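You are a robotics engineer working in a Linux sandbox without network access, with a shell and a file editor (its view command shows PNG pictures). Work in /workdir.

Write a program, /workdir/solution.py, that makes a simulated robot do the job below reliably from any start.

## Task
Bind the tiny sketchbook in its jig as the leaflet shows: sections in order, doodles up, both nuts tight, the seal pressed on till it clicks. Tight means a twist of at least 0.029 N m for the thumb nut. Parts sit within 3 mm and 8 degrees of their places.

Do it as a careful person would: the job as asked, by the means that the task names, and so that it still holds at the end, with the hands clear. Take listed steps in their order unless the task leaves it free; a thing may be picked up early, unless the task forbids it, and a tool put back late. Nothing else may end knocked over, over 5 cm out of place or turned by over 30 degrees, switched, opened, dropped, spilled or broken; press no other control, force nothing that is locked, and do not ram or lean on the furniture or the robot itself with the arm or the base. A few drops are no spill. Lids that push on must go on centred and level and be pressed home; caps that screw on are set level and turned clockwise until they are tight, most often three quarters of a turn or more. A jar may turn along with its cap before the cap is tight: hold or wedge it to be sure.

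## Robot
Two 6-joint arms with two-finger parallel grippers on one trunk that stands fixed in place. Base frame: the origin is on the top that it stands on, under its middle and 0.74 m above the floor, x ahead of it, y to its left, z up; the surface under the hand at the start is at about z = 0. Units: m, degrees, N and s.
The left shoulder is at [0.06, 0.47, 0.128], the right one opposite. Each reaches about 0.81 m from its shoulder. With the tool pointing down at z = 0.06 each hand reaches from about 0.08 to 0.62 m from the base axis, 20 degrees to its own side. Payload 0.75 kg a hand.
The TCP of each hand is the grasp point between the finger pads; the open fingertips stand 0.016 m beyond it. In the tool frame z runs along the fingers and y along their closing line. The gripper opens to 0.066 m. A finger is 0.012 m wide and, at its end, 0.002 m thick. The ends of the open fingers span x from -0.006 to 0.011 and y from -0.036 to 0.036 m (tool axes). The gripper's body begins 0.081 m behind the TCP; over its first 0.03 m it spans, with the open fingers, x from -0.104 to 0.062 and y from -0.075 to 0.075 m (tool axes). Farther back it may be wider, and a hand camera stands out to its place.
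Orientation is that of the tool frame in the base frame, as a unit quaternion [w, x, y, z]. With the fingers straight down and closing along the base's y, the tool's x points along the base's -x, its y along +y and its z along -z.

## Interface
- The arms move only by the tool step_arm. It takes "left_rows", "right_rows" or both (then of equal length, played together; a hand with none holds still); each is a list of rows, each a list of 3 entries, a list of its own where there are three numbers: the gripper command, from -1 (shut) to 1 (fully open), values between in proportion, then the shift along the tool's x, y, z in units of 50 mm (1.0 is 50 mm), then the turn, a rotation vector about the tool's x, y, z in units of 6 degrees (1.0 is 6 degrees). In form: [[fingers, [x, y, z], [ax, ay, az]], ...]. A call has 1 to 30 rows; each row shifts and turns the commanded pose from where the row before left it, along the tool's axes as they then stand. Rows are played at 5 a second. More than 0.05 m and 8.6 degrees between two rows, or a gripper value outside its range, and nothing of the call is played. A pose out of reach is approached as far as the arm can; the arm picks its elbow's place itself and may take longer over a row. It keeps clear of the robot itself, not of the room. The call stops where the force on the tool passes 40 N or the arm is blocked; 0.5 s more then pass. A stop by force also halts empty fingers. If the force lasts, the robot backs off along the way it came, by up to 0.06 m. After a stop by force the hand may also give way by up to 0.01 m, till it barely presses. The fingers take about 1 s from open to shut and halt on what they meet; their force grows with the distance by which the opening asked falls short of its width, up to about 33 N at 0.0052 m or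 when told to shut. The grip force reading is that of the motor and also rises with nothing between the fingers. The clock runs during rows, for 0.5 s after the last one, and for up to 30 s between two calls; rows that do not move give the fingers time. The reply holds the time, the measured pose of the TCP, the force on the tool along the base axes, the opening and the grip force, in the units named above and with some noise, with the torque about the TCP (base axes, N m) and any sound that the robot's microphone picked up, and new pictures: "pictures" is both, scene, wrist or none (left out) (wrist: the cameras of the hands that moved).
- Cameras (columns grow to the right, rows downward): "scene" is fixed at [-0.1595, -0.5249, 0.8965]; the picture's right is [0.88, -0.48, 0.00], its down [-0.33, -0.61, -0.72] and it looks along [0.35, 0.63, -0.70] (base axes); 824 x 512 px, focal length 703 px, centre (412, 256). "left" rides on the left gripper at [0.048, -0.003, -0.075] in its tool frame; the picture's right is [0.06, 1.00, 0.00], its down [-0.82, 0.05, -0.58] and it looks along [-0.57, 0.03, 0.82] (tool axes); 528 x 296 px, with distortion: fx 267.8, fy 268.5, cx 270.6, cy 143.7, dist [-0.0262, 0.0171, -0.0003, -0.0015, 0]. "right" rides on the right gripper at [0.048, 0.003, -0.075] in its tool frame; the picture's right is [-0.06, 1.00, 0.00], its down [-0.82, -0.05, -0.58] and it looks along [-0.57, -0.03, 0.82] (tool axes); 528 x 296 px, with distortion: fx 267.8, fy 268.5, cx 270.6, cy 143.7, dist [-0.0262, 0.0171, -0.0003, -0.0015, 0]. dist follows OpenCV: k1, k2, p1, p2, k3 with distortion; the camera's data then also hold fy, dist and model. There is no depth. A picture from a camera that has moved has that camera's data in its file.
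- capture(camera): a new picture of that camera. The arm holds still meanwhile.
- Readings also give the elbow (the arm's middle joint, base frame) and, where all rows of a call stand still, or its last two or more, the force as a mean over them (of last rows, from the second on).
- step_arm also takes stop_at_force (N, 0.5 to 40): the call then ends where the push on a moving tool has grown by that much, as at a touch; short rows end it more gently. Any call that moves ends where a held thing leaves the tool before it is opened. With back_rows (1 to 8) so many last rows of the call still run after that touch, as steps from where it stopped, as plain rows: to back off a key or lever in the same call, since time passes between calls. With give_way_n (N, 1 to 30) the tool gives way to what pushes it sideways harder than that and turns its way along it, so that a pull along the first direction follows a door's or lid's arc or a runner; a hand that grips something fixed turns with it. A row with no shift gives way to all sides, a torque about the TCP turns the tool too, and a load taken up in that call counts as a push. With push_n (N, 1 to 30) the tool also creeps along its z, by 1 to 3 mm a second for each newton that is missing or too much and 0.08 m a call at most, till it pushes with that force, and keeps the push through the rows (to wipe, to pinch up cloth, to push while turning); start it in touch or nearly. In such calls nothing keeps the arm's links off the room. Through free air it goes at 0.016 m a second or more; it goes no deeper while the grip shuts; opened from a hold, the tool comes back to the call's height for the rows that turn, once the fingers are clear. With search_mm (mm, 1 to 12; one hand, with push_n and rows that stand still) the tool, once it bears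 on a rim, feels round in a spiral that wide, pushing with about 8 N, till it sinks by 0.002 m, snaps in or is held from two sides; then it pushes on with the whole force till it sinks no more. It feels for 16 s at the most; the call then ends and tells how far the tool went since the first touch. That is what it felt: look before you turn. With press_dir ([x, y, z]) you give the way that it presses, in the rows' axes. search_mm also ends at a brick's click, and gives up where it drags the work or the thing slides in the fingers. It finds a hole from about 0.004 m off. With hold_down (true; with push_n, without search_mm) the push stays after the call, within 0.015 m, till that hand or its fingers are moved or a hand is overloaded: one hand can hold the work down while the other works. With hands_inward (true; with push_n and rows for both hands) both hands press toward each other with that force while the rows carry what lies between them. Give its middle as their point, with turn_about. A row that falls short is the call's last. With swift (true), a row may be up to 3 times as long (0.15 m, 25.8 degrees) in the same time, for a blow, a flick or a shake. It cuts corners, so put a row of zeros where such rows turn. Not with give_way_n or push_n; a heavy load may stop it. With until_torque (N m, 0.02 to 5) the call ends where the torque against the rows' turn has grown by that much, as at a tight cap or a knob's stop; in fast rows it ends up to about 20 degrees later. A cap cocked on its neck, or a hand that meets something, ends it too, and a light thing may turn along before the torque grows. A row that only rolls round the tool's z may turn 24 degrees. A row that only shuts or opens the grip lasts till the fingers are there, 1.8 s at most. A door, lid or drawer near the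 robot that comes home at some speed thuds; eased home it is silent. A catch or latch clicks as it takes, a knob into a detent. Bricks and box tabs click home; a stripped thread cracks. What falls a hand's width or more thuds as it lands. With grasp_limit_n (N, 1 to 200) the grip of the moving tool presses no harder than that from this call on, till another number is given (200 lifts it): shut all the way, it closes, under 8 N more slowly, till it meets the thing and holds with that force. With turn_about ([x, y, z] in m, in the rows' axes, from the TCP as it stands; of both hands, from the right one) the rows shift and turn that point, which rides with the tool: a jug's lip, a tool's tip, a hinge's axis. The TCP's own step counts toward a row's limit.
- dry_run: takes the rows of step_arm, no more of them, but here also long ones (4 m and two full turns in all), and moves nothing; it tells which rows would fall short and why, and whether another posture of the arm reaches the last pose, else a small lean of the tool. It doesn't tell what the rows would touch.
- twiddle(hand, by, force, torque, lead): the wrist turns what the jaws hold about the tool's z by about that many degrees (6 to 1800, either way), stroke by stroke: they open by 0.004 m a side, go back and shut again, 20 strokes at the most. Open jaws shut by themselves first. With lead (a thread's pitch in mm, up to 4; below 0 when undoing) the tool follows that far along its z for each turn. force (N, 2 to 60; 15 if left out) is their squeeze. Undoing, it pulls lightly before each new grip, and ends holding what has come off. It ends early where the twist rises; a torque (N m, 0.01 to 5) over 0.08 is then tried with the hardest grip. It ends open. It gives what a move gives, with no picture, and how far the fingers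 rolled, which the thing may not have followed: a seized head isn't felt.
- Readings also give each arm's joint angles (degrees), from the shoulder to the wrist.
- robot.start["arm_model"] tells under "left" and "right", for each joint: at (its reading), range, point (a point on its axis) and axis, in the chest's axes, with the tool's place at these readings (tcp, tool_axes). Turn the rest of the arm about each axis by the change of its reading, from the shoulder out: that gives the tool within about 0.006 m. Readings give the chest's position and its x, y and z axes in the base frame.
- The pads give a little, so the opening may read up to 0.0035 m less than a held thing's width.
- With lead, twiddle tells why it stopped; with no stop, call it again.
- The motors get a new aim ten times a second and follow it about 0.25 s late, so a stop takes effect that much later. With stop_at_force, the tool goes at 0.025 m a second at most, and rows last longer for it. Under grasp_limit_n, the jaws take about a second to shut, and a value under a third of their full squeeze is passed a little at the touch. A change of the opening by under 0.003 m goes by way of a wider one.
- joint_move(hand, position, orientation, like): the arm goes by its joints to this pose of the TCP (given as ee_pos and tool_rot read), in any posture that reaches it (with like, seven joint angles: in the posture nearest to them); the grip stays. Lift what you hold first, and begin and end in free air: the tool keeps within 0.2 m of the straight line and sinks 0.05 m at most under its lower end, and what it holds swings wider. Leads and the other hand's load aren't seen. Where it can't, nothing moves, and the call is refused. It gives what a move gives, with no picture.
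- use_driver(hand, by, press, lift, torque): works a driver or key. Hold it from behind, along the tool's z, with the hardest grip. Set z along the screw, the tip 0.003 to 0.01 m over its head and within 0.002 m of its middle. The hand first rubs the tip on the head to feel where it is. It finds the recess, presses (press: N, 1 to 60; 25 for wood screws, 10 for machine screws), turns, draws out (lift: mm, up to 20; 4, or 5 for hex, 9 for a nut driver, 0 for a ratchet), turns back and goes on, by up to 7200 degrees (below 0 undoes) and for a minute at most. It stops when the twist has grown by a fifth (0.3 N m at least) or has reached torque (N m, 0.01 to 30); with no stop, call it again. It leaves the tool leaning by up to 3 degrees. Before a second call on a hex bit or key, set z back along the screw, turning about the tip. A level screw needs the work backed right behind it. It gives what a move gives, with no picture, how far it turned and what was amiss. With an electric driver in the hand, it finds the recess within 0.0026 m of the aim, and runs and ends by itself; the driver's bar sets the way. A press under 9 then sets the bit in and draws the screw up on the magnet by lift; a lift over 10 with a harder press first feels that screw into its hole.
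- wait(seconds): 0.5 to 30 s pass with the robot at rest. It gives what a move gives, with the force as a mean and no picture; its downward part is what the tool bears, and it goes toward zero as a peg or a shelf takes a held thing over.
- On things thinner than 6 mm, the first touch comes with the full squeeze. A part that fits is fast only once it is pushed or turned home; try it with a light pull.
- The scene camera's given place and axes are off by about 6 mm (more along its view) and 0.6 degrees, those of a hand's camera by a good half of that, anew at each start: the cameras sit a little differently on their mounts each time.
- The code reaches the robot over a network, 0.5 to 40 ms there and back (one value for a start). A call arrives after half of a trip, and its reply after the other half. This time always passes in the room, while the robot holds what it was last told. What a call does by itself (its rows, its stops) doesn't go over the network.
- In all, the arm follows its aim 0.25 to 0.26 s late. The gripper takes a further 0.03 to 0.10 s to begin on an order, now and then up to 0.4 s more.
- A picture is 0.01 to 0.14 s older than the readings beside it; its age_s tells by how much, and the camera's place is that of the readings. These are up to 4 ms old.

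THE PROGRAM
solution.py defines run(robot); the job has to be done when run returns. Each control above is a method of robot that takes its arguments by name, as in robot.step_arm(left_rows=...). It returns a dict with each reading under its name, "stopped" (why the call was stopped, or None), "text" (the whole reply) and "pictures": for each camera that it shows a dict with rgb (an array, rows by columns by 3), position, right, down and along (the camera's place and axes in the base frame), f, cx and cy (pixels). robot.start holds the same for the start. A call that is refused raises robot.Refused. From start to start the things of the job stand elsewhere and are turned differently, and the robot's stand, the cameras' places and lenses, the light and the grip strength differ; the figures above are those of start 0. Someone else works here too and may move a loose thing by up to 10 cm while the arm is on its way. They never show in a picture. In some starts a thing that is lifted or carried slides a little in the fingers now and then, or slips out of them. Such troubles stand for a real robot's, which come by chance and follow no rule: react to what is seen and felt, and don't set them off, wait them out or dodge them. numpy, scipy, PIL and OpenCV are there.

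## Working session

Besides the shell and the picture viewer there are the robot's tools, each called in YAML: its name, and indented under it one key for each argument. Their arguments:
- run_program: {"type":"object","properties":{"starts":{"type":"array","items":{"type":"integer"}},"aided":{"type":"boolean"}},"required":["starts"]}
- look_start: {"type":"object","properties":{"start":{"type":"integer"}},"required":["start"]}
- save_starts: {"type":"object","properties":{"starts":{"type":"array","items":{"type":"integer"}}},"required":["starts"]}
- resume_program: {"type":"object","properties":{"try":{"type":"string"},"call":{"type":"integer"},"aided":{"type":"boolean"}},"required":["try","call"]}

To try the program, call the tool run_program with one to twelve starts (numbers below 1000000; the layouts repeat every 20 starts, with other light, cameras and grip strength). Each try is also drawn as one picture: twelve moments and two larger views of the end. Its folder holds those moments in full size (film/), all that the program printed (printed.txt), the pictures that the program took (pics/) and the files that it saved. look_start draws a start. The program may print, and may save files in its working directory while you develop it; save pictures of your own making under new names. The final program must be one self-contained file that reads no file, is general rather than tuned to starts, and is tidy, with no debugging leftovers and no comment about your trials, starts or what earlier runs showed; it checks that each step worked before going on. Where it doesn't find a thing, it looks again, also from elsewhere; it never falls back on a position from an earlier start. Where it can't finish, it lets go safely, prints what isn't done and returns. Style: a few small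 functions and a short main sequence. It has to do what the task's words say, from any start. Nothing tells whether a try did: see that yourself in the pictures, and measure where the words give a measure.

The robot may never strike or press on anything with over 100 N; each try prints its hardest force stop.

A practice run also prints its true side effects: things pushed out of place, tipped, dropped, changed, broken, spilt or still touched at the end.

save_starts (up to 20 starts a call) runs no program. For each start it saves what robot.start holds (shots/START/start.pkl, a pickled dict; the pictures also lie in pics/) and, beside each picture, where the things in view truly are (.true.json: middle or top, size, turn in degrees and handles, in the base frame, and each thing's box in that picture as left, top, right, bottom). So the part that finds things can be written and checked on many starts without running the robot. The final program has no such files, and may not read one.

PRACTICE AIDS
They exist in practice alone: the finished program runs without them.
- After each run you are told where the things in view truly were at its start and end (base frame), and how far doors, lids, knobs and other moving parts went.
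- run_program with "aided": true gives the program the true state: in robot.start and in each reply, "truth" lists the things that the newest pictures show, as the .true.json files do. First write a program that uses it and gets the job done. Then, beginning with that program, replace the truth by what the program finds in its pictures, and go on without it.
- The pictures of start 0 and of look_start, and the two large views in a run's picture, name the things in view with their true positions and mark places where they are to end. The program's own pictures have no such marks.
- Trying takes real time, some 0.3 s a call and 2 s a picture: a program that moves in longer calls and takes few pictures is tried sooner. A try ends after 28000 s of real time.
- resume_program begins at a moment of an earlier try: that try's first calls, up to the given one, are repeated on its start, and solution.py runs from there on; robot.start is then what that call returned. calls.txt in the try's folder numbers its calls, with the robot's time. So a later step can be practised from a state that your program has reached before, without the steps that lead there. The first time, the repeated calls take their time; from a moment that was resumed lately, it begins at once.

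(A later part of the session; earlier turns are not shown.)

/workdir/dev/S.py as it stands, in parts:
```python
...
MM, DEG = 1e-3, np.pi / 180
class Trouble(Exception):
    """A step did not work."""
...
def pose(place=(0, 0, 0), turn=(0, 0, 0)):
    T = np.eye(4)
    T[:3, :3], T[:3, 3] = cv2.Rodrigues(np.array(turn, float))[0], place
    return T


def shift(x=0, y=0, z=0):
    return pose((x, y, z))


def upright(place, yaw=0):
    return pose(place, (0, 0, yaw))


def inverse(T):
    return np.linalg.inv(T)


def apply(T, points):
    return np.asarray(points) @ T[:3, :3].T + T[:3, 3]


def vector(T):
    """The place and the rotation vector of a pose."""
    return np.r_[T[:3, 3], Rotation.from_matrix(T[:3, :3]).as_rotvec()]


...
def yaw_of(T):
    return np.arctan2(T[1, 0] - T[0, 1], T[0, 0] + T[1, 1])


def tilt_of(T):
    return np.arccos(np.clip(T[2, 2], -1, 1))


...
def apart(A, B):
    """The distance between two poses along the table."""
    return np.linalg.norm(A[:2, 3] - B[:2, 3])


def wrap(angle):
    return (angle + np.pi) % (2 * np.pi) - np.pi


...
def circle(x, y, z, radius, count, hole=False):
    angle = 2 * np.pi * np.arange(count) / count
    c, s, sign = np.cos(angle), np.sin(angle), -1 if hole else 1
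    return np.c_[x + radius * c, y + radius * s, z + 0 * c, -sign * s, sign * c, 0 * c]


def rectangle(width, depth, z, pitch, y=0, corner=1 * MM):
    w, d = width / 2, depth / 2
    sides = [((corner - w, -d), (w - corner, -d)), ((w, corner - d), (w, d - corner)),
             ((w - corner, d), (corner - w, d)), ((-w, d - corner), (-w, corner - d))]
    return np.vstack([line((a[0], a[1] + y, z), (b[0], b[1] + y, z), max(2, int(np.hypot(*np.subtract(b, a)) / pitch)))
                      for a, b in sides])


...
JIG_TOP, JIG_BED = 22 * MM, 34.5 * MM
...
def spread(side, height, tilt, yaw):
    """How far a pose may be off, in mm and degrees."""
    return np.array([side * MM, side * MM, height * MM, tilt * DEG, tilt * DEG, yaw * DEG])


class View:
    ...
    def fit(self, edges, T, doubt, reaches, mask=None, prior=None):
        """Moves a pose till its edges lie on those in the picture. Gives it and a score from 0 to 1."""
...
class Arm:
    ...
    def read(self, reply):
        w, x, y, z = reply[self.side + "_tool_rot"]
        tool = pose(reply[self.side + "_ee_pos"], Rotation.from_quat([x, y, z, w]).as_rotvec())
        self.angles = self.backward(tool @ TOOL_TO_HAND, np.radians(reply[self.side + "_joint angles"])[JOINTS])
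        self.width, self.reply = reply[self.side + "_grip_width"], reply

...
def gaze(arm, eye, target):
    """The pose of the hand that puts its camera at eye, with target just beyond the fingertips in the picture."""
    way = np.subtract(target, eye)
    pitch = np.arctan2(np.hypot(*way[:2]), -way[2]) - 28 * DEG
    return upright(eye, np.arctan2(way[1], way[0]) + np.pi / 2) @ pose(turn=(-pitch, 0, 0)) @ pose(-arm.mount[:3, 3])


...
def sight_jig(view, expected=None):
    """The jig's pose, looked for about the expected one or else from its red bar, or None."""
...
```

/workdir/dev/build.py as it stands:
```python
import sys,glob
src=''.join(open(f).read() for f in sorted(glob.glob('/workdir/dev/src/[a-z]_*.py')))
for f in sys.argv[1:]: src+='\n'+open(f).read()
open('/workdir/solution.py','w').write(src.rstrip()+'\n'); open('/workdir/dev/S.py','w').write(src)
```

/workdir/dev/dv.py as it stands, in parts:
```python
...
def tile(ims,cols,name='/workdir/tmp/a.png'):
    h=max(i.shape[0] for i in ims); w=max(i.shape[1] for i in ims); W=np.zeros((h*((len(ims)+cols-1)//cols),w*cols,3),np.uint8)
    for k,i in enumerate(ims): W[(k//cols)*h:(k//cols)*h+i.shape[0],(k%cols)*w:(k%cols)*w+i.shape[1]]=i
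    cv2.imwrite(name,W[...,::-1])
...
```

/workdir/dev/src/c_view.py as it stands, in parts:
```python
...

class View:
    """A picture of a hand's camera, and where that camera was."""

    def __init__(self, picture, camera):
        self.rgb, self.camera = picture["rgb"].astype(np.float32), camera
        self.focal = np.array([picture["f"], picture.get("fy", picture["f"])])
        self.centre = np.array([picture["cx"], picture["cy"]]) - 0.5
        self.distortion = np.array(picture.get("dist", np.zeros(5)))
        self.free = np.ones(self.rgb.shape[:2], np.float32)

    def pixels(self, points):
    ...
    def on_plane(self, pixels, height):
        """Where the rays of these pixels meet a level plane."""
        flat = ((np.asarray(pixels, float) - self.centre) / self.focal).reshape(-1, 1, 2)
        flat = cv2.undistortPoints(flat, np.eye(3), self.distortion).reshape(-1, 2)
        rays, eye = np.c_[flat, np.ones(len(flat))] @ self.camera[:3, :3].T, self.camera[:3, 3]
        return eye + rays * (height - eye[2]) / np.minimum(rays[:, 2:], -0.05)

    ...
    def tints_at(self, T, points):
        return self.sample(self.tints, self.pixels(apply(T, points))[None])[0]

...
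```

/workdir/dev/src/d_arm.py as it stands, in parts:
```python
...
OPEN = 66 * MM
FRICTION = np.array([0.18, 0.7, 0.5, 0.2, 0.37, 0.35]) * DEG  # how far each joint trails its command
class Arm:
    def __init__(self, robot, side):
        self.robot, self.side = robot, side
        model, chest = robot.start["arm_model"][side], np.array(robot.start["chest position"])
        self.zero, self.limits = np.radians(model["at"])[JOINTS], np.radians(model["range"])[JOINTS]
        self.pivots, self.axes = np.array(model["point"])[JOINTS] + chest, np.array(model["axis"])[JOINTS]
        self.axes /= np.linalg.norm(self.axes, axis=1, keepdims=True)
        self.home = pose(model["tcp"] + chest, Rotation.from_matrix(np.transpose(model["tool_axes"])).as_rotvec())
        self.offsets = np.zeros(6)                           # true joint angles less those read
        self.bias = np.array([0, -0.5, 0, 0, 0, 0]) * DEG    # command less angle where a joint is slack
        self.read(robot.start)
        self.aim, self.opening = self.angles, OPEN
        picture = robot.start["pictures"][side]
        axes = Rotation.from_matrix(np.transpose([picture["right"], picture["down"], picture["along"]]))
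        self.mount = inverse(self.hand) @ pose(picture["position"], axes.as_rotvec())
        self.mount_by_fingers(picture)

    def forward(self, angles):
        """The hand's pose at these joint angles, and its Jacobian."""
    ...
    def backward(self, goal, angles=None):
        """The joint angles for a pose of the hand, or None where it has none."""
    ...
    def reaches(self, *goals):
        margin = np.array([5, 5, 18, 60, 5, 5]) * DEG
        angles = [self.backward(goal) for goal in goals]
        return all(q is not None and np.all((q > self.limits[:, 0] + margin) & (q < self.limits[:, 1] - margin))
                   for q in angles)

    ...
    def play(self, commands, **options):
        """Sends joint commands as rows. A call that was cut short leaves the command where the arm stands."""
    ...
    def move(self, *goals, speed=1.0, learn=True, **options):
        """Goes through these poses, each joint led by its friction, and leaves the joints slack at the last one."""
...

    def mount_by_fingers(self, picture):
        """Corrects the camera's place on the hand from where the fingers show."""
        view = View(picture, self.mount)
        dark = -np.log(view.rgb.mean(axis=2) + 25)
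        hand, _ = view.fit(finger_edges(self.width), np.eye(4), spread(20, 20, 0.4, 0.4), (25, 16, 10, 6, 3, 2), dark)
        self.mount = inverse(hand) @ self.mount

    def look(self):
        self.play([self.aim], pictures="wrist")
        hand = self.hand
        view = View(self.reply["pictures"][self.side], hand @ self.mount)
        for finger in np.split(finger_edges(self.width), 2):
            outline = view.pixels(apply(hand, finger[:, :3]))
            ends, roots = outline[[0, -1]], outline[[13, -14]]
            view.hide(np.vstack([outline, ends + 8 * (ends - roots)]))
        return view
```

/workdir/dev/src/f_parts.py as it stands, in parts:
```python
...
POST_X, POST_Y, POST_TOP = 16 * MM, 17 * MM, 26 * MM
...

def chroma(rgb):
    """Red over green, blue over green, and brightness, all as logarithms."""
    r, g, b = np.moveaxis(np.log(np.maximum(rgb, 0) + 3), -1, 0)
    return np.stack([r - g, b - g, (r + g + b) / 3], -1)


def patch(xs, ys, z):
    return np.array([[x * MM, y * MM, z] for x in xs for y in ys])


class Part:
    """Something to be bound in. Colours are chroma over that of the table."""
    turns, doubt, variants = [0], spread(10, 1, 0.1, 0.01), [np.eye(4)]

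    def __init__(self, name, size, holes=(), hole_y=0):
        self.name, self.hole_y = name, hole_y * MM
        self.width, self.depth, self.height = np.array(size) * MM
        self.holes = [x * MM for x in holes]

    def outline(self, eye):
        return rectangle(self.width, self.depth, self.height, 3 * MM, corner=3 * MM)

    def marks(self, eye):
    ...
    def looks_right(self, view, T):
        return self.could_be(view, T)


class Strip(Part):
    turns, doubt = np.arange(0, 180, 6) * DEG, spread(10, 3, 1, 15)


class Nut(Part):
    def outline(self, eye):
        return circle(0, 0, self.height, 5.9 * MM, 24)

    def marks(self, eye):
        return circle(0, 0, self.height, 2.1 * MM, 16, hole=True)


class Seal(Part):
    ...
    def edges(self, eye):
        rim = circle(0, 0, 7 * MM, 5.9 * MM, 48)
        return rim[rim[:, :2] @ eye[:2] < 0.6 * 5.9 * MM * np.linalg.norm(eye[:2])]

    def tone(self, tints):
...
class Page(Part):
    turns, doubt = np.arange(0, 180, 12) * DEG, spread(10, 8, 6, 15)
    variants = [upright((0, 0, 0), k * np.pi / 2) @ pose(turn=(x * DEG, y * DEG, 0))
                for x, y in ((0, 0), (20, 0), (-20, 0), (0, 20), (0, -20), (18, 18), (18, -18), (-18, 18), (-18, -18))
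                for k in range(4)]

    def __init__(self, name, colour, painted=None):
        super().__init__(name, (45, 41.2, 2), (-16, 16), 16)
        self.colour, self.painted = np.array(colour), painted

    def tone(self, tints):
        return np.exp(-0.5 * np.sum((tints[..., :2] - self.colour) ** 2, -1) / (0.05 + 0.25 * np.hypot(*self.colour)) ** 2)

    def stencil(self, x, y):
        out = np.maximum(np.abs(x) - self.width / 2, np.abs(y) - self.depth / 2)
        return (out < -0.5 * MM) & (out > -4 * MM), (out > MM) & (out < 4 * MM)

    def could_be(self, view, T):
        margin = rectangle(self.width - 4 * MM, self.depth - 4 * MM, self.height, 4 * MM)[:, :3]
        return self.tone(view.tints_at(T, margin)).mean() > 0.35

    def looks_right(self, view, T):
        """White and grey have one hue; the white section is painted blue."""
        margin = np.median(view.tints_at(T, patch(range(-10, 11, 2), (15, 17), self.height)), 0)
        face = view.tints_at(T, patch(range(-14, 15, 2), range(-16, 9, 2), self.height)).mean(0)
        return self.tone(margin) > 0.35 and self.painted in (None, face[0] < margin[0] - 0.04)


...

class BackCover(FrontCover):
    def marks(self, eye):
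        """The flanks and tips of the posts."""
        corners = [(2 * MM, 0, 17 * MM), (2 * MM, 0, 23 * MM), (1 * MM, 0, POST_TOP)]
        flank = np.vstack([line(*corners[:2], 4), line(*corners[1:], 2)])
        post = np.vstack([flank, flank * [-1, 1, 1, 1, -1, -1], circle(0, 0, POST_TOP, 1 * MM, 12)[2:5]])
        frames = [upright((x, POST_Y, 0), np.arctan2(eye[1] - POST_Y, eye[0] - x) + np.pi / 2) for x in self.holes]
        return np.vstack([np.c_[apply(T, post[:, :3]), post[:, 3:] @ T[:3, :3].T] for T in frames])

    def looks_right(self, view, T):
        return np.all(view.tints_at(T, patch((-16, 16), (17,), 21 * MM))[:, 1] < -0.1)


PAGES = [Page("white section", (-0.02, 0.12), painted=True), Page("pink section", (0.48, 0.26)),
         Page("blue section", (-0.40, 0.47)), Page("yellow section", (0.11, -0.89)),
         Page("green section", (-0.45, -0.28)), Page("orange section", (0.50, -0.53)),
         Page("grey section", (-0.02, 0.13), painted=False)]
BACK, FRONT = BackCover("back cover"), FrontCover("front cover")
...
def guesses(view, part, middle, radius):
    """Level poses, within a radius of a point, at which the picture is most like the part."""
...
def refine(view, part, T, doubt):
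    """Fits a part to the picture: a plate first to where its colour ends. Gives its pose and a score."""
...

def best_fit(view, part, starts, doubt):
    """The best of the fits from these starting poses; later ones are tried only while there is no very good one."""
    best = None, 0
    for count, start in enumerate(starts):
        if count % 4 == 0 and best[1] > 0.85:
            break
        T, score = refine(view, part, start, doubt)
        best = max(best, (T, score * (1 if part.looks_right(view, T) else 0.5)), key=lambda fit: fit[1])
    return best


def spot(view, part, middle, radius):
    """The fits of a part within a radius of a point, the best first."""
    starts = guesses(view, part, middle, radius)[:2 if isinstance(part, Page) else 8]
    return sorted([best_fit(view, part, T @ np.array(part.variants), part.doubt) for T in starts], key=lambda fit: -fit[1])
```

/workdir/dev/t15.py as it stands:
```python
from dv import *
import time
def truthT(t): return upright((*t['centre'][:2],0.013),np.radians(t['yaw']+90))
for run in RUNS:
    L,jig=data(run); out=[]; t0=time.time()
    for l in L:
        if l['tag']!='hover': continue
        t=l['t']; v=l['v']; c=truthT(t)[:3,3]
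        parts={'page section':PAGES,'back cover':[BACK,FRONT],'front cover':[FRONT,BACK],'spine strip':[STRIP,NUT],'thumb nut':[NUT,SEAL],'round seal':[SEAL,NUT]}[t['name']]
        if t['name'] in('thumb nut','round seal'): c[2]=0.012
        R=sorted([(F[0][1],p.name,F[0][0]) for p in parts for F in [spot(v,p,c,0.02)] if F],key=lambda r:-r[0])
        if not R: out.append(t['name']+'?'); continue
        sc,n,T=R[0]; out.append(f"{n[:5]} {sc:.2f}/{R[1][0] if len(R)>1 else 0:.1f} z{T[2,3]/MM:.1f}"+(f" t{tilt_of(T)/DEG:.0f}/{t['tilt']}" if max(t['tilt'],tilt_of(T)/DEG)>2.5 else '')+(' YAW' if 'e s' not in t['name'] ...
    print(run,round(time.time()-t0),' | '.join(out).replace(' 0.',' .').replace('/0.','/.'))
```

View /workdir/tmp/a.png

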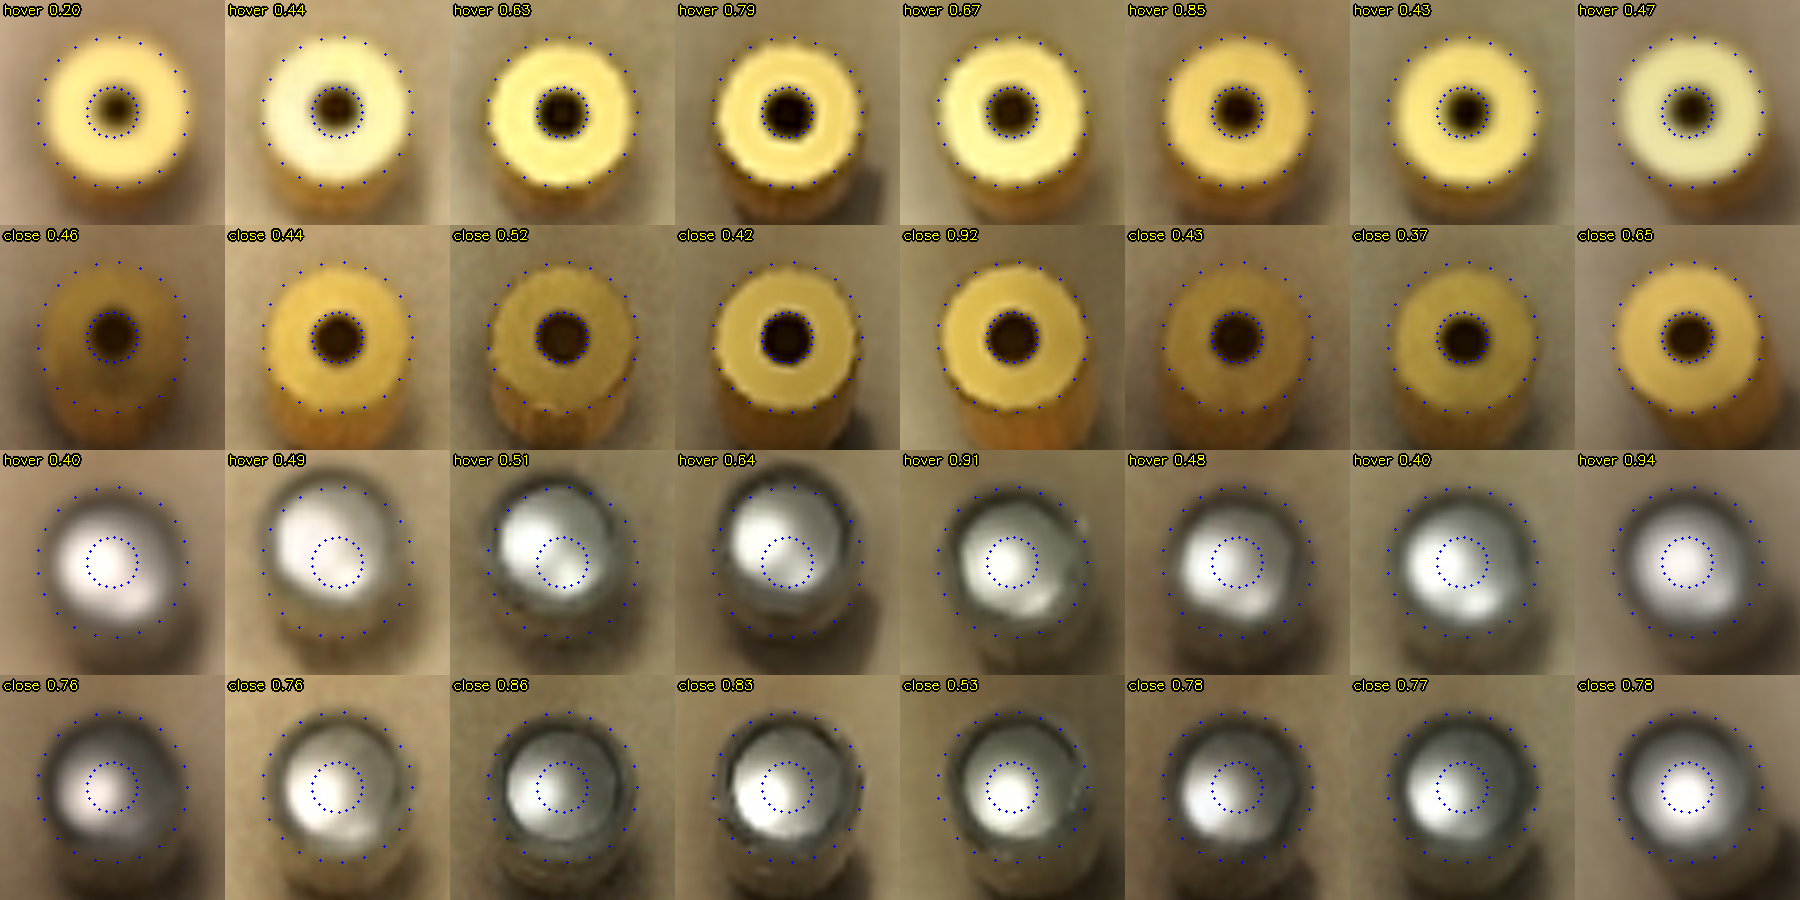

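```bash
cd /workdir/dev; python - <<'E'
s=open('src/f_parts.py').read()
s=s.replace("circle(0, 0, self.height, 5.9 * MM, 24)","circle(0, 0, self.height, 5.75 * MM, 24)").replace("circle(0, 0, self.height, 2.1 * MM, 16, hole=True)","circle(0, 0, self.height, 1.75 * MM, 16, hole=True)")
s=s.replace('''        rim = circle(0, 0, 7 * MM, 5.9 * MM, 48)
        return rim[rim[:, :2] @ eye[:2] < 0.6 * 5.9 * MM * np.linalg.norm(eye[:2])]
''','''        rim = circle(0, 0, 6.7 * MM, 5.85 * MM, 48)
        far = rim[:, :2] @ eye[:2] < 3 * MM * np.linalg.norm(eye[:2])
        return np.vstack([rim[far], circle(0, 0, 7.3 * MM, 4.4 * MM, 20)])
''')
s=s.replace('''    turns, doubt = np.arange(0, 180, 12) * DEG, spread(10, 8, 6, 15)
    variants = [upright((0, 0, 0), k * np.pi / 2) @ pose(turn=(x * DEG, y * DEG, 0))
                for x, y in ((0, 0), (20, 0), (-20, 0), (0, 20), (0, -20), (18, 18), (18, -18), (-18, 18), (-18, -18))
                for k in range(4)]
''','''    turns, doubt = np.arange(0, 180, 12) * DEG, spread(10, 8, 0.3, 15)
    variants = [upright((0, 0, 0), k * np.pi / 2) for k in range(4)]
''')
i=s.index('def best_fit(')
s=s[:i]+'''def best_fit(view, part, starts, doubt):
    fits = [refine(view, part, start, doubt) for start in starts]
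    return max([(T, score * (1 if part.looks_right(view, T) else 0.5)) for T, score in fits], key=lambda fit: fit[1])


def spot(view, part, middle, radius):
    """The fits of a part within a radius of a point, the best first. A plate may lie aslant on other things."""
    fits = []
    for guess in guesses(view, part, middle, radius)[:2 if isinstance(part, Page) else 8]:
        starts = guess @ np.array(part.variants)
        T, score = best_fit(view, part, starts, part.doubt)
        if isinstance(part, Page) and score < 0.85:
            leans = [pose(turn=(x * DEG, y * DEG, 0)) for x in (-18, 0, 18) for y in (-18, 0, 18)]
            slant, better = best_fit(view, part, [start @ lean for start in starts for lean in leans], spread(10, 8, 8, 15))
            if better > score + 0.08 and tilt_of(slant) > 6 * DEG:
                T, score = slant, better
        fits.append((T, score))
    return sorted(fits, key=lambda fit: -fit[1])
'''
open('src/f_parts.py','w').write(s)
E
python build.py; python t15.py
```

```text
009_start12 16 back  .77/.3 z2.8 | blue  .89/.0 z12.4 | green .82/.0 z14.6 | orang .85/.0 z13.1 | white .88/.7 z14.1 | pink  .85/.0 z14.1 | yello .70/.0 z14.3 | grey  .76/.4 z13.7 | front .79/.4 z12.5 | spine .85/.1 z13.9 | thumb .40/.0 z11.9 | thumb .68/.0 z11.8 | seal .39/.0 z12.0
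010_start19 14 back  .72/.4 z-1.6 | white .75/.5 z16.5 | blue  .73/.0 z16.1 | green .78/.0 z15.9 | orang .67/.5 z15.4 | pink  .83/.0 z15.9 | yello .90/.0 z15.8 | grey  .87/.4 z14.9 | front .83/.6 z14.2 | spine .91/.0 z15.5 | thumb .84/.0 z11.8 | seal .56/.0 z12.1
010_start21 15 back  .87/.3 z-1.5 | white .80/.7 z14.5 | blue  .89/.0 z15.2 | green .88/.0 z14.4 | orang .90/.0 z14.8 | pink  .99/.0 z14.9 | yello .91/.0 z15.0 | grey  .85/.4 z14.8 | front .89/.8 z14.1 | spine .89/.3 z14.4 | thumb .85/.0 z11.7 | thumb .83/.0 z11.8 | seal .66/.0 z11.9
010_start24 16 back  .74/.4 z13.0 t19/20 | white .75/.5 z14.8 | blue  .70/.0 z19.3 t19/20 | green .74/.0 z14.7 | orang .74/.0 z14.8 | pink  .94/.0 z14.5 | yello .98/.0 z14.5 | grey  .95/.5 z14.3 | front .93/.6 z14.1 | spine .91/.2 z14.0 | thumb .70/.0 z11.8 | thumb .73/.0 z11.7 | seal .72/.0 z11.8
010_start25 10 back  .94/.4 z-0.1 | white .90/.6 z15.3 | blue  .90/.0 z15.4 | green .97/.0 z14.9 | orang .94/.0 z14.9 | pink  .98/.0 z15.3 | yello .99/.0 z15.5 | grey  .91/.4 z15.4 | front .89/.5 z15.7 | spine .97/.3 z14.9 | thumb .75/.0 z11.8 | thumb .90/.0 z11.8 | seal .83/.0 z12.1
010_start28 13 back  .69/.3 z15.4 t21/28 | white .93/.5 z14.9 | blue  .46/.0 z10.9 t21/28 YAW | green .94/.0 z14.8 | orang .89/.0 z14.9 | pink  .87/.0 z14.4 | yello .91/.0 z15.3 | grey  .87/.5 z15.0 | front .80/.6 z14.8 | spine .91/.3 z14.3 | thumb .81/.0 z11.8 | thumb .80/.0 z11.9 | seal .55/.0 z12.0
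010_start34 13 back  .59/.3 z12.4 t18/14 | white .73/.6 z21.3 t12/14 | blue  .79/.0 z16.3 | green .73/.0 z15.7 | orang .74/.0 z15.2 | pink  .81/.0 z15.2 | yello .92/.0 z15.3 | grey  .80/.4 z14.7 | front .78/.5 z13.6 | spine .95/.2 z14.4 | thumb .84/.0 z11.7 | seal .58/.0 z12.0
010_start37 14 back  .87/.3 z12.3 t20/20 | white .91/.6 z16.2 | blue  .82/.0 z16.2 | green .85/.0 z15.8 | orang .79/.0 z19.1 t18/20 | pink  .81/.0 z14.0 | yello .78/.0 z14.8 | grey  .90/.4 z14.4 | front .73/.2 z14.3 | spine .89/.2 z14.5 | thumb .83/.0 z11.8 | thumb .92/.0 z11.8 | seal .72/.0 z12.1
```

```bash
cd /workdir/dev; python - <<'E'
s=open('src/d_arm.py').read()
s=s.replace('''        self.read(robot.start)
''','''        self.nudges = np.tile(1.4 * FRICTION, (2, 1))        # the pulses that just start a joint, down and up
        self.table = np.zeros(3)                             # the chroma of the table in this arm's camera
        self.read(robot.start)
''')
s=s.replace('''    def mount_by_fingers(''','''    def settle(self, goal, point=(0, 0, 0), within=0.4 * MM):
        """Taps the joints with short pulses till a point of the hand is where the goal puts it. Tells if it is."""
        for _ in range(14):
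            hand, J = self.forward(self.angles + self.offsets)
            miss, twist = apply(goal, point) - apply(hand, point), wrap(yaw_of(goal) - yaw_of(hand))
            if np.hypot(*miss[:2]) < within and abs(miss[2]) < 2 * within and abs(twist) < within / (30 * MM):
                return True
            J = np.vstack([J[:3] + np.cross(J[3:].T, hand[:3, :3] @ point).T, 20 * MM * J[5]])[:, [0, 1, 2, 5]]
            step = np.zeros(6)
            step[[0, 1, 2, 5]] = np.linalg.solve(J, np.r_[miss, 20 * MM * twist])
            step[[0, 1, 2, 5]] *= np.abs(step[[0, 1, 2, 5]]) * np.linalg.norm(J, axis=0) > 0.45 * within
            way, before = np.sign(step), self.angles
            which = (way > 0).astype(int), np.arange(6)
            slack = before + self.bias
            if not self.play([slack + way * self.nudges[which] + step, slack + step]):
                return False
            moved = (self.angles - before) * way
            self.nudges[which] += np.abs(way) * np.where(moved < 0.2 * np.abs(step), 0.15 * FRICTION,
                                                         np.clip(0.6 * (np.abs(step) - moved), -0.3 * FRICTION, 0.15 * FRICTION))
            self.nudges = np.clip(self.nudges, 0.7 * FRICTION, 3 * FRICTION)
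        return False

    def fingers(self, opening, **options):
        self.opening = opening
        self.play([self.aim], **options)

    def mount_by_fingers(''')
s=s.replace("View(self.reply[\"pictures\"][self.side], hand @ self.mount)","View(self.reply[\"pictures\"][self.side], hand @ self.mount, self.table)")
open('src/d_arm.py','w').write(s)

s=open('src/f_parts.py').read()
i=s.index('def chroma('); j=s.index('def patch(')
ch=s[i:j]; s=s[:i]+s[j:]
s=s.replace('''        self.holes = [x * MM for x in holes]
''','''        self.holes, self.span = [x * MM for x in holes], self.width
''')
s=s.replace('''    turns, doubt, variants = [0], spread(10, 1, 0.1, 0.01), [np.eye(4)]
''','''    turns, doubt, variants = [0], spread(10, 1, 0.1, 0.01), [np.eye(4)]
    grasp, ways = shift(z=1.5 * MM), (0, 30, -30, 180, 150, -150, 60, -60)
''')
s=s.replace('''spread(10, 3, 1, 15)
''','''spread(10, 3, 1, 15)
    grasp, ways = shift(y=-3 * MM, z=-1.5 * MM), (0, 180)
''')
s=s.replace('''    variants = [upright((0, 0, 0), k * np.pi / 2) for k in range(4)]
''','''    variants = [upright((0, 0, 0), k * np.pi / 2) for k in range(4)]
    grasp, ways = shift(y=-2 * MM, z=-2 * MM), (0, 180)
''')
s=s.replace('''class BackCover(FrontCover):
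''','''class BackCover(FrontCover):
    grasp = shift(y=-3 * MM, z=12 * MM)

    def __init__(self, name):
        super().__init__(name)
        self.span = 2 * POST_X + 4 * MM

''')
open('src/f_parts.py','w').write(s)

s=open('src/c_view.py').read()
s=s.replace('class View:',ch+'class View:').replace('def __init__(self, picture, camera):','def __init__(self, picture, camera, table=0):')
s=s.replace('''        self.free = np.ones(''','''        self.tints = (chroma(cv2.GaussianBlur(self.rgb, (0, 0), 0.7)) - table).astype(np.float32)
        self.free = np.ones(''')
open('src/c_view.py','w').write(s)
E
cat > src/g_bench.py <<'E'
# ---------------------------------------------------------------- finding and fetching

HANDOVER = np.array([0.14, 0.05, 0])
PEDESTAL = 15 * MM


def survey_pose(x, y):
    return upright((x, y, 0.185), np.pi / 2) @ pose(turn=(15 * DEG, 0, 0))


def at_height(T, z):
    return upright((T[0, 3], T[1, 3], z), yaw_of(T))


def grasps(part, T):
    """The poses in which a hand can take a part, the handiest first."""
    centre = shift(y=POST_Y if part is BACK else 0)
    return [T @ centre @ upright((0, 0, 0), way * DEG) @ part.grasp for way in part.ways]


class Bench:
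    """Both arms, the jig, and what is known about where the parts lie."""

    def __init__(self, robot):
        self.left, self.right = Arm(robot, "left"), Arm(robot, "right")
        self.cruise = {self.left: 0.09, self.right: 0.065}
        self.views, self.hints, self.surveys = [], {}, 0

    def travel(self, arm, *goals, **options):
        """Takes a hand up, across and down to the goals. The other hand makes room first."""
        other = self.right if arm is self.left else self.left
        self.make_room(other, goals[0])
        legs = [at_height(T, self.cruise[arm]) for T in (arm.hand, goals[0]) if T[2, 3] < self.cruise[arm] - 15 * MM]
        arm.move(*[leg for leg in legs if arm.reaches(leg)], *goals, **options)

    def make_room(self, arm, goal):
        side, hand = (1 if arm is self.left else -1), arm.hand
        if side * (hand[1, 3] - goal[1, 3]) < 0.26 and apart(hand, goal) < 0.34:
            away = upright((0.28, goal[1, 3] + side * 0.29, 0.11), yaw_of(hand))
            legs = [at_height(hand, self.cruise[arm])] if hand[2, 3] < self.cruise[arm] - 15 * MM else []
            arm.move(*[leg for leg in legs if arm.reaches(leg)], away if arm.reaches(away) else upright(away[:3, 3], np.pi / 2))

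    def look_from(self, arm, goal):
        arm.opening = OPEN
        self.travel(arm, goal)
        return arm.look()

    def find_jig(self):
        for y in (0.16, 0.08, 0.24, 0.32, 0.0):
            jig = sight_jig(self.look_from(self.left, survey_pose(0.22, y)))
            if jig is not None:
                return at_height(jig, 0)
        raise Trouble("the jig is not to be seen")

    def calibrate(self):
        """Looks at the jig from several sides, to learn its place, the arms' errors and the table's colour."""
        jig, sightings = self.find_jig(), []
        eyes = {self.left: apply(jig, [(-0.02, -0.07, 0.18), (-0.09, 0, 0.2), (-0.07, 0.1, 0.17), (0.06, 0.04, 0.21), (0, 0.075, 0.17)]),
                self.right: [(0.36, -0.1, 0.28), (0.28, -0.06, 0.22), (0.15, 0, 0.24), (0.2, -0.06, 0.31)]}
        for arm in eyes:
            tints = []
            for goal in filter(arm.reaches, [gaze(arm, eye, jig[:3, 3] + (0, 0, JIG_TOP)) for eye in eyes[arm]]):
                view = self.look_from(arm, goal)
                seen = sight_jig(view, jig)
                if seen is not None:
                    sightings.append((arm, arm.angles, inverse(view.camera) @ seen))
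                    around = rectangle(0.15, 0.17, 0, 5 * MM)[:, :3]
                    tints.append(view.tints_at(seen, around)[view.seen(view.pixels(apply(seen, around)))])
            if len(tints) < 2:
                raise Trouble(f"the {arm.side} camera does not find the jig")
            arm.table = np.median(np.vstack(tints), 0)
        self.jig = calibrate(list(eyes), sightings, jig)

    def survey(self):
        """Takes new pictures of the whole table, each time from somewhat different places."""
        x, dy = [(0.23, 0), (0.19, 0.065), (0.27, -0.03)][self.surveys % 3]
        self.surveys += 1
        self.views = [self.look_from(arm, survey_pose(x, y + dy)) for arm, ys in
                      ((self.right, (-0.06, -0.2)), (self.left, (0.5, 0.36, 0.22, 0.08))) for y in ys]

    def places(self, part):
        """Where a part may lie, the likeliest place first."""
        if part in self.hints:
            yield self.hints.pop(part)
        for attempt in range(3):
            if attempt or not self.views:
                self.survey()
            fits = [fit for view in self.views for fit in spot(view, part, view.on_plane([view.centre], 0.013)[0], 0.2)]
            tried = [self.jig]
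            for T, score in sorted(fits, key=lambda fit: -fit[1]):
                if score > 0.25 and T[0, 3] < self.jig[0, 3] + 0.2 and len(tried) < 3 + attempt and min(apart(T, S) for S in tried) > 0.03:
                    tried.append(T)
                    yield T

    def choose(self, part, T):
        """An arm that can take the part and its grasp. The left arm binds, so it gets the part spine first."""
        for arm, choice in ((self.left, slice(1 if type(part) in (Page, FrontCover) else None)), (self.right, slice(None)), (self.left, slice(None))):
            options = grasps(part, T)[choice]
            if not isinstance(part, Page):
                options.sort(key=lambda grasp: abs(wrap(yaw_of(grasp) - (0 if arm is self.left else np.pi))))
            for grasp in options:
                if arm.reaches(grasp, grasp @ shift(z=40 * MM)) and (arm is self.right or arm.reaches(at_height(grasp, 0.09))):
                    return arm, grasp
        return None, None

    def locate(self, part):
        """Brings an open hand over the part. Gives the arm, its grasp and the part's pose."""
        for T in self.places(part):
            for _ in range(3):
                arm, aim = self.choose(part, T)
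                if arm is None:
                    break
                view = self.look_from(arm, aim @ shift(y=3 * MM, z=35 * MM))
                fits = spot(view, part, np.r_[T[:2, 3], np.clip(T[2, 3], 0, PEDESTAL)], 0.05)
                if not fits or fits[0][1] < 0.45:
                    break
                T = fits[0][0]
                again, grasp = self.choose(part, T)
                if again is arm and apart(aim, grasp) < 10 * MM and np.linalg.norm(vector(inverse(aim) @ grasp)[3:]) < 15 * DEG:
                    return arm, grasp, T
        raise Trouble(f"the {part.name} is not to be found")

    def pick(self, arm, part, grasp, T):
        """Takes the part. Gives its pose in the hand, or None."""
        arm.opening = min(OPEN, part.span + 14 * MM)
        arm.move(grasp @ shift(z=20 * MM), grasp, speed=0.3, learn=False)
        arm.fingers(0, grasp_limit_n=10)
        if abs(arm.width - part.span + 1 * MM) > 3 * MM:
            arm.fingers(min(OPEN, part.span + 14 * MM))
            return None
        held = inverse(arm.hand) @ T
        held = upright((0, held[1, 3], held[2, 3]), np.pi * round(yaw_of(held) / np.pi))
        arm.move(grasp @ shift(z=20 * MM), speed=0.4, learn=False)
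        return held

    def in_hand(self, arm, part, held):
        """Measures how the part sits in the hand, or gives None if it is gone."""
        view, doubt = arm.look(), spread(3, 2, 3, 3) if part.span > 20 * MM else spread(3, 0.5, 0.1, 0.01)
        T, score = best_fit(view, part, [arm.hand @ held], doubt)
        return inverse(arm.hand) @ T if score > 0.4 else None

    def let_go(self, arm, part, rise=25 * MM):
        arm.fingers(min(OPEN, part.span + 12 * MM))
        arm.move(shift(z=rise) @ arm.hand, speed=0.4, learn=False)

    def relay(self, arm, part, held):
        """Sets the part down where the left arm can take it, spine away from the right."""
        for yaw in (0, 45, -45, 90, -90, 180):
            T = upright(HANDOVER, yaw * DEG)
            goal = T @ inverse(held)
            if arm.reaches(goal, at_height(goal, self.cruise[arm])):
                break
        self.travel(arm, shift(z=25 * MM) @ goal)
        arm.move(goal, speed=0.25, learn=False)
        self.let_go(arm, part)
        self.hints[part] = T

    def fetch(self, part):
        """Gets the part into the left hand. Gives its pose in that hand."""
        for _ in range(6):
            arm, grasp, T = self.locate(part)
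            held, self.hints[part] = self.pick(arm, part, grasp, T), T
            if held is None:
                continue
            if arm is self.left and (type(part) not in (Page, FrontCover) or held[0, 0] > 0):
                del self.hints[part]
                return held
            self.relay(arm, part, held)
        raise Trouble(f"the {part.name} could not be picked up")
E
cat > dbg.py <<'E'

import pickle,time
np.set_printoptions(precision=3,suppress=True,linewidth=170)
LOG=[]; TXT=open('log.txt','w'); TAG=['']
def fmt(T):
    if T is None: return 'None'
    x=vector(T); return f'{np.round(x[:3]*1e3,1)} {np.round(x[3:]/DEG,1)}'
def say(*a): print(*a,file=TXT,flush=True)
def save(): pickle.dump(LOG,open('log.pkl','wb'))
def _wrap(cls,name,after):
    f=getattr(cls,name) if cls else globals()[name]
    def g(*a,**k):
        r=f(*a,**k); after(r,*a,**k); return r
    setattr(cls,name,g) if cls else globals().__setitem__(name,g)
def _look(v,arm):
    import inspect
    st=inspect.stack(0); tag='/'.join(s.function for s in st[2:7] if s.function not in('g','<listcomp>','look_from'))
    part=next((s.frame.f_locals['part'].name for s in st[2:9] if isinstance(s.frame.f_locals.get('part'),Part)),'')
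    v.n=len(LOG); say(f'#{v.n} look {arm.side} {tag} {part} t={arm.reply["time"]:.0f}')
    LOG.append(dict(tag=tag,part=part,side=arm.side,pic=arm.reply['pictures'][arm.side],camera=v.camera,free=np.packbits(v.free>0),white=arm.table,hand=arm.hand,angles=arm.angles,width=arm.width,truth=arm.reply.get('truth'),time=arm.reply['time'],fits=[]))
_wrap(Arm,'look',_look)
CALLS=[0]
def _play(r,arm,c,**k):
    CALLS[0]+=(len(c)+29)//30
    if not r: say('  STOP',arm.side,arm.reply['text'][:300].replace('\n',' | '))
    for key in arm.reply:
        if 'sound' in key or 'heard' in key: say('  SOUND',key,arm.reply[key])
_wrap(Arm,'play',_play)
_wrap(Arm,'move',lambda r,arm,*g,**k: say(f'  c{CALLS[0]} move {arm.side[0]} to {fmt(g[-1])} err {fmt(inverse(g[-1])@arm.hand)} F {np.array(arm.reply[arm.side+"_wrist_force"])} w {arm.width*1e3:.1f}'))
_wrap(Arm,'settle',lambda r,arm,g,*a,**k: say(f'  c{CALLS[0]} settle {r} err {fmt(inverse(g)@arm.hand)}'))
_wrap(Arm,'fingers',lambda r,arm,o,**k: say(f'  c{CALLS[0]} fingers {o*1e3:.0f} -> {arm.width*1e3:.1f} grip {arm.reply[arm.side+"_grip_force"]} z {arm.hand[2,3]*1e3:.1f}'))
def _note(v,part,T,sc,kind):
    if hasattr(v,'n'):
        LOG[v.n]['fits'].append((part.name,T,sc))
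        if 'survey' not in LOG[v.n]['tag']: say(f'  {kind} {part.name} {fmt(T)} score {sc:.2f}')
_wrap(None,'spot',lambda r,v,part,*a: r and _note(v,part,*r[0],'spot'))
def _bf(r,v,part,*a):
    import inspect
    if inspect.stack(0)[2].function!='spot': _note(v,part,*r,'fit')
_wrap(None,'best_fit',_bf)
_wrap(Bench,'pick',lambda r,*a: say('  held',fmt(r)))
_wrap(Bench,'in_hand',lambda r,*a,**k: say('  in hand',fmt(r)))
def state(b): return pickle.dumps({k:({a:v for a,v in x.__dict__.items() if a not in('robot','reply')} if isinstance(x,Arm) else x) for k,x in b.__dict__.items() if k not in('views','cruise','hints')})
def run(robot):
    try: go(robot)
    finally: save()
E
cat > x2.py <<'E'
def go(robot):
    b=Bench(robot); L=b.left; b.calibrate(); say('jig',fmt(b.jig),L.offsets/DEG,b.right.offsets/DEG)
    part=BACK; held=b.fetch(BACK)
    seat=b.jig@shift(z=JIG_BED)
    b.travel(L,shift(z=25*MM)@seat@inverse(held))
    held=b.in_hand(L,BACK,held)
    g=shift(z=8*MM)@seat@inverse(held); L.move(g,speed=0.3); L.settle(g,held[:3,3])
    L.move(seat@inverse(held),speed=0.1,learn=False); b.in_hand(L,BACK,held)
    b.let_go(L,BACK)
    v=b.look_from(L,seat@shift(z=POST_TOP+8*MM)); book,sc=best_fit(v,BACK,[seat],spread(2,0.3,0.1,2)); say('book',fmt(inverse(seat)@book))
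    level=2*MM
    for part in PAGES[:3]:
        held=b.fetch(part); on=book@shift(y=POST_Y-part.hole_y)
        b.travel(L,on@shift(z=POST_TOP+10*MM)@inverse(held))
        held=b.in_hand(L,part,held); P=apply(held,(0,part.hole_y,0))
        q=L.backward(on@shift(z=POST_TOP)@inverse(held)); dz=L.forward(q)[1][2,1]; e=np.eye(6)[1]/dz
        g=L.forward(q+2.5*MM*e)[0]; L.move(g,speed=0.2); L.settle(g,P)
        L.move(L.forward(L.angles+L.offsets-6*MM*e)[0],speed=0.06,learn=False); b.in_hand(L,part,held)
        L.move(on@shift(z=level+max(0,held[2,3])+0.5*MM)@inverse(held),speed=0.1,learn=False); b.in_hand(L,part,held)
        L.fingers(part.span+12*MM); L.move(book@shift(z=POST_TOP+5*MM),speed=0.4,learn=False); L.opening=OPEN
        v=L.look(); T,sc=best_fit(v,part,[on@shift(z=level)],spread(2,2,2,2)); say('  placed',fmt(inverse(on@shift(z=level))@T))
        level+=part.height
    L.move(upright((0.27,0.42,0.15),0))
E
python build.py dbg.py x2.py
```

```text
(no output)
```

run_program:
  starts: [0,1,8]

```text
start 0: the program ran to its end; ended at 353 s after 158 calls; force stops 0; side effects: none; picture: runs/011_start0/film.png
truly, at the start (base frame, m): back cover middle [0.174, 0.239, 0.013], turned -176.0 degrees; page section middle [0.355, 0.429, 0.016], turned -86.0 degrees; page section middle [0.247, -0.146, 0.016], turned -95.0 degrees; page section middle [0.266, 0.501, 0.016], turned -86.0 degrees; page section middle [0.253, -0.068, 0.016], turned -95.0 degrees; page section middle [0.361, 0.351, 0.016], turned -86.0 degrees; page section middle [0.277, 0.345, 0.016], turned -86.0 degrees; page section middle [0.259, 0.01, 0.016], turned -95.0 degrees; front cover middle [0.343, 0.003, 0.018], turned -95.0 degrees; spine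 strip middle [0.331, -0.152, 0.017], turned -95.0 degrees; thumb nut middle [0.413, -0.021, 0.017], turned -95.0 degrees; thumb nut middle [0.409, -0.08, 0.017], turned -95.0 degrees; round seal middle [0.404, -0.14, 0.016], turned -95.0 degrees; yellow t-shirt middle [0.311, -0.379, 0.037], its own corners (two of the hem, then the upper outer ends) [[0.23, -0.334, 0.002], [0.398, -0.31, 0.012], [0.376, -0.364, 0.001], [0.276, -0.38, 0.001]], the middle of its top edge [0.398, -0.439, 0.006], 19% lying open; binding parts board middle [0.345, 0.428, 0.008], turned -86.0 degrees; binding jig middle [0.31, 0.2, 0.02], turned -90.0 degrees
truly, at the end (base frame, m): back cover middle [0.31, 0.2, 0.049], turned -90.0 degrees; page section middle [0.31, 0.201, 0.039], turned -89.0 degrees; page section middle [0.309, 0.2, 0.041], turned -90.0 degrees; page section middle [0.31, 0.2, 0.042], turned -90.0 degrees; page section middle [0.253, -0.068, 0.016], turned -95.0 degrees; page section middle [0.361, 0.351, 0.016], turned -86.0 degrees; page section middle [0.277, 0.345, 0.016], turned -86.0 degrees; page section middle [0.259, 0.01, 0.016], turned -95.0 degrees; front cover middle [0.343, 0.003, 0.018], turned -95.0 degrees; spine strip middle [0.331, -0.152, 0.017], turned -95.0 degrees; thumb nut middle [0.413, -0.021, 0.017], turned -95.0 degrees; thumb nut middle [0.409, -0.08, 0.017], turned -95.0 degrees; round seal middle [0.404, -0.14, 0.016], turned -95.0 degrees; yellow t-shirt middle [0.311, -0.379, 0.037], its own corners (two of the hem, then the upper outer ends) [[0.23, -0.334, 0.002], [0.398, -0.31, 0.012], [0.376, -0.364, 0.001], [0.276, -0.38, 0.001]], the middle of its top edge [0.398, -0.439, 0.006], 19% lying open; binding parts board middle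 [0.345, 0.428, 0.008], turned -86.0 degrees; binding parts board middle [0.327, -0.074, 0.008], turned -95.0 degrees

start 1: the program ran to its end; ended at 286 s after 142 calls; force stops 0; side effects: none; picture: runs/011_start1/film.png
truly, at the start (base frame, m): back cover middle [0.412, 0.209, 0.013], turned -142.0 degrees; page section middle [0.372, 0.389, 0.016], turned -88.0 degrees; page section middle [0.281, -0.206, 0.016], turned -90.0 degrees; page section middle [0.286, 0.464, 0.016], turned -88.0 degrees; page section middle [0.28, -0.128, 0.016], turned -90.0 degrees; page section middle [0.374, 0.311, 0.016], turned -88.0 degrees; page section middle [0.29, 0.308, 0.016], turned -88.0 degrees; page section middle [0.28, -0.05, 0.016], turned -90.0 degrees; front cover middle [0.364, -0.049, 0.018], turned -90.0 degrees; spine strip middle [0.365, -0.205, 0.017], turned -90.0 degrees; thumb nut middle [0.436, -0.067, 0.017], turned -90.0 degrees; thumb nut middle [0.436, -0.127, 0.017], turned -90.0 degrees; round seal middle [0.437, -0.187, 0.016], turned -90.0 degrees; yellow t-shirt middle [0.311, -0.429, 0.037], its own corners (two of the hem, then the upper outer ends) [[0.23, -0.384, 0.002], [0.398, -0.36, 0.012], [0.376, -0.414, 0.001], [0.276, -0.43, 0.001]], the middle of its top edge [0.398, -0.489, 0.006], 19% lying open; binding parts board middle [0.362, 0.388, 0.008], turned -88.0 degrees; binding jig middle [0.31, 0.15, 0.02], turned -90.0 degrees
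truly, at the end (base frame, m): back cover middle [0.31, 0.15, 0.049], turned -90.0 degrees; page section middle [0.311, 0.151, 0.039], turned -90.0 degrees; page section middle [0.31, 0.151, 0.041], turned -90.0 degrees; page section middle [0.311, 0.151, 0.042], turned -90.0 degrees; page section middle [0.28, -0.128, 0.016], turned -90.0 degrees; page section middle [0.374, 0.311, 0.016], turned -88.0 degrees; page section middle [0.29, 0.308, 0.016], turned -88.0 degrees; page section middle [0.28, -0.05, 0.016], turned -90.0 degrees; front cover middle [0.364, -0.049, 0.018], turned -90.0 degrees; spine strip middle [0.365, -0.205, 0.017], turned -90.0 degrees; thumb nut middle [0.436, -0.067, 0.017], turned -90.0 degrees; thumb nut middle [0.436, -0.127, 0.017], turned -90.0 degrees; binding parts board middle [0.354, -0.127, 0.008], turned -90.0 degrees; binding parts board middle [0.362, 0.388, 0.008], turned -88.0 degrees; yellow t-shirt middle [0.311, -0.429, 0.037], its own corners (two of the hem, then the upper outer ends) [[0.23, -0.384, 0.002], [0.398, -0.36, 0.012], [0.376, -0.414, 0.001], [0.276, -0.43, 0.001]], the middle of its top edge [0.398, -0.489, 0.006], 19% lying open; binding jig middle [0.31, 0.15, 0.02], turned -90.0 degrees

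start 8: the program crashed; ended at 93 s after 36 calls; force stops 0; side effects: none; picture: runs/011_start8/film.png
truly, at the start (base frame, m): back cover middle [0.237, 0.484, 0.028], turned 61.0 degrees; page section middle [0.34, 0.425, 0.016], turned -90.0 degrees; page section middle [0.263, -0.176, 0.016], turned -96.0 degrees; page section middle [0.255, 0.499, 0.024], turned -91.0 degrees; page section middle [0.272, -0.099, 0.016], turned -96.0 degrees; page section middle [0.34, 0.347, 0.016], turned -90.0 degrees; page section middle [0.256, 0.347, 0.016], turned -90.0 degrees; page section middle [0.281, -0.021, 0.016], turned -96.0 degrees; front cover middle [0.364, -0.031, 0.018], turned -96.0 degrees; spine strip middle [0.347, -0.186, 0.017], turned -96.0 degrees; thumb nut middle [0.434, -0.057, 0.017], turned -96.0 degrees; thumb nut middle [0.427, -0.116, 0.017], turned -96.0 degrees; round seal middle [0.42, -0.176, 0.016], turned -96.0 degrees; yellow t-shirt middle [0.311, -0.429, 0.037], its own corners (two of the hem, then the upper outer ends) [[0.23, -0.384, 0.002], [0.398, -0.36, 0.012], [0.376, -0.414, 0.001], [0.276, -0.43, 0.001]], the middle of its top edge [0.398, -0.489, 0.006], 19% lying open; binding parts board middle [0.33, 0.425, 0.008], turned -90.0 degrees; binding jig middle [0.31, 0.15, 0.02], turned -90.0 degrees
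truly, at the end (base frame, m): back cover middle [0.237, 0.484, 0.028], turned 61.0 degrees; page section middle [0.34, 0.425, 0.016], turned -90.0 degrees; page section middle [0.263, -0.176, 0.016], turned -96.0 degrees; page section middle [0.255, 0.499, 0.024], turned -91.0 degrees; page section middle [0.272, -0.099, 0.016], turned -96.0 degrees; page section middle [0.34, 0.347, 0.016], turned -90.0 degrees; page section middle [0.256, 0.347, 0.016], turned -90.0 degrees; page section middle [0.281, -0.021, 0.016], turned -96.0 degrees; front cover middle [0.364, -0.031, 0.018], turned -96.0 degrees; spine strip middle [0.347, -0.186, 0.017], turned -96.0 degrees; thumb nut middle [0.434, -0.057, 0.017], turned -96.0 degrees; thumb nut middle [0.427, -0.116, 0.017], turned -96.0 degrees; round seal middle [0.42, -0.176, 0.016], turned -96.0 degrees; binding parts board middle [0.33, 0.425, 0.008], turned -90.0 degrees; binding parts board middle [0.345, -0.107, 0.008], turned -96.0 degrees; yellow t-shirt middle [0.311, -0.429, 0.037], its own corners (two of the hem, then the upper outer ends) [[0.23, -0.384, 0.002], [0.398, -0.36, 0.012], [0.376, -0.414, 0.001], [0.276, -0.43, 0.001]], the middle of its top edge [0.398, -0.489, 0.006], 19% lying open
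Traceback (most recent call last):
  File "solution.py", line 818, in run
    try: go(robot)
         ~~^^^^^^^
  File "solution.py", line 823, in go
    part=BACK; held=b.fetch(BACK)
                    ~~~~~~~^^^^^^
  File "solution.py", line 764, in fetch
    arm, grasp, T = self.locate(part)
                    ~~~~~~~~~~~^^^^^^
  File "solution.py", line 716, in locate
    view = self.look_from(arm, aim @ shift(y=3 * MM, z=35 * MM))
  File "solution.py", line 648, in look_from
    self.travel(arm, goal)
    ~~~~~~~~~~~^^^^^^^^^^^
  File "solution.py", line 637, in travel
    arm.move(*[leg for leg in legs if arm.reaches(leg)], *goals, **options)
    ~~~~~~~~^^^^^^^^^^^^^^^^^^^^^^^^^^^^^^^^^^^^^^^^^^^^^^^^^^^^^^^^^^^^^^^
  File "solution.py", line 786, in g
    r=f(*a,**k); after(r,*a,**k); return r
  File "solution.py", line 307, in move
    raise Trouble(f"the {self.side} arm was stopped: {self.reply['stopped'] or 'out of reach'}")
<run_path>.Trouble: the left arm was stopped: out of reach
```

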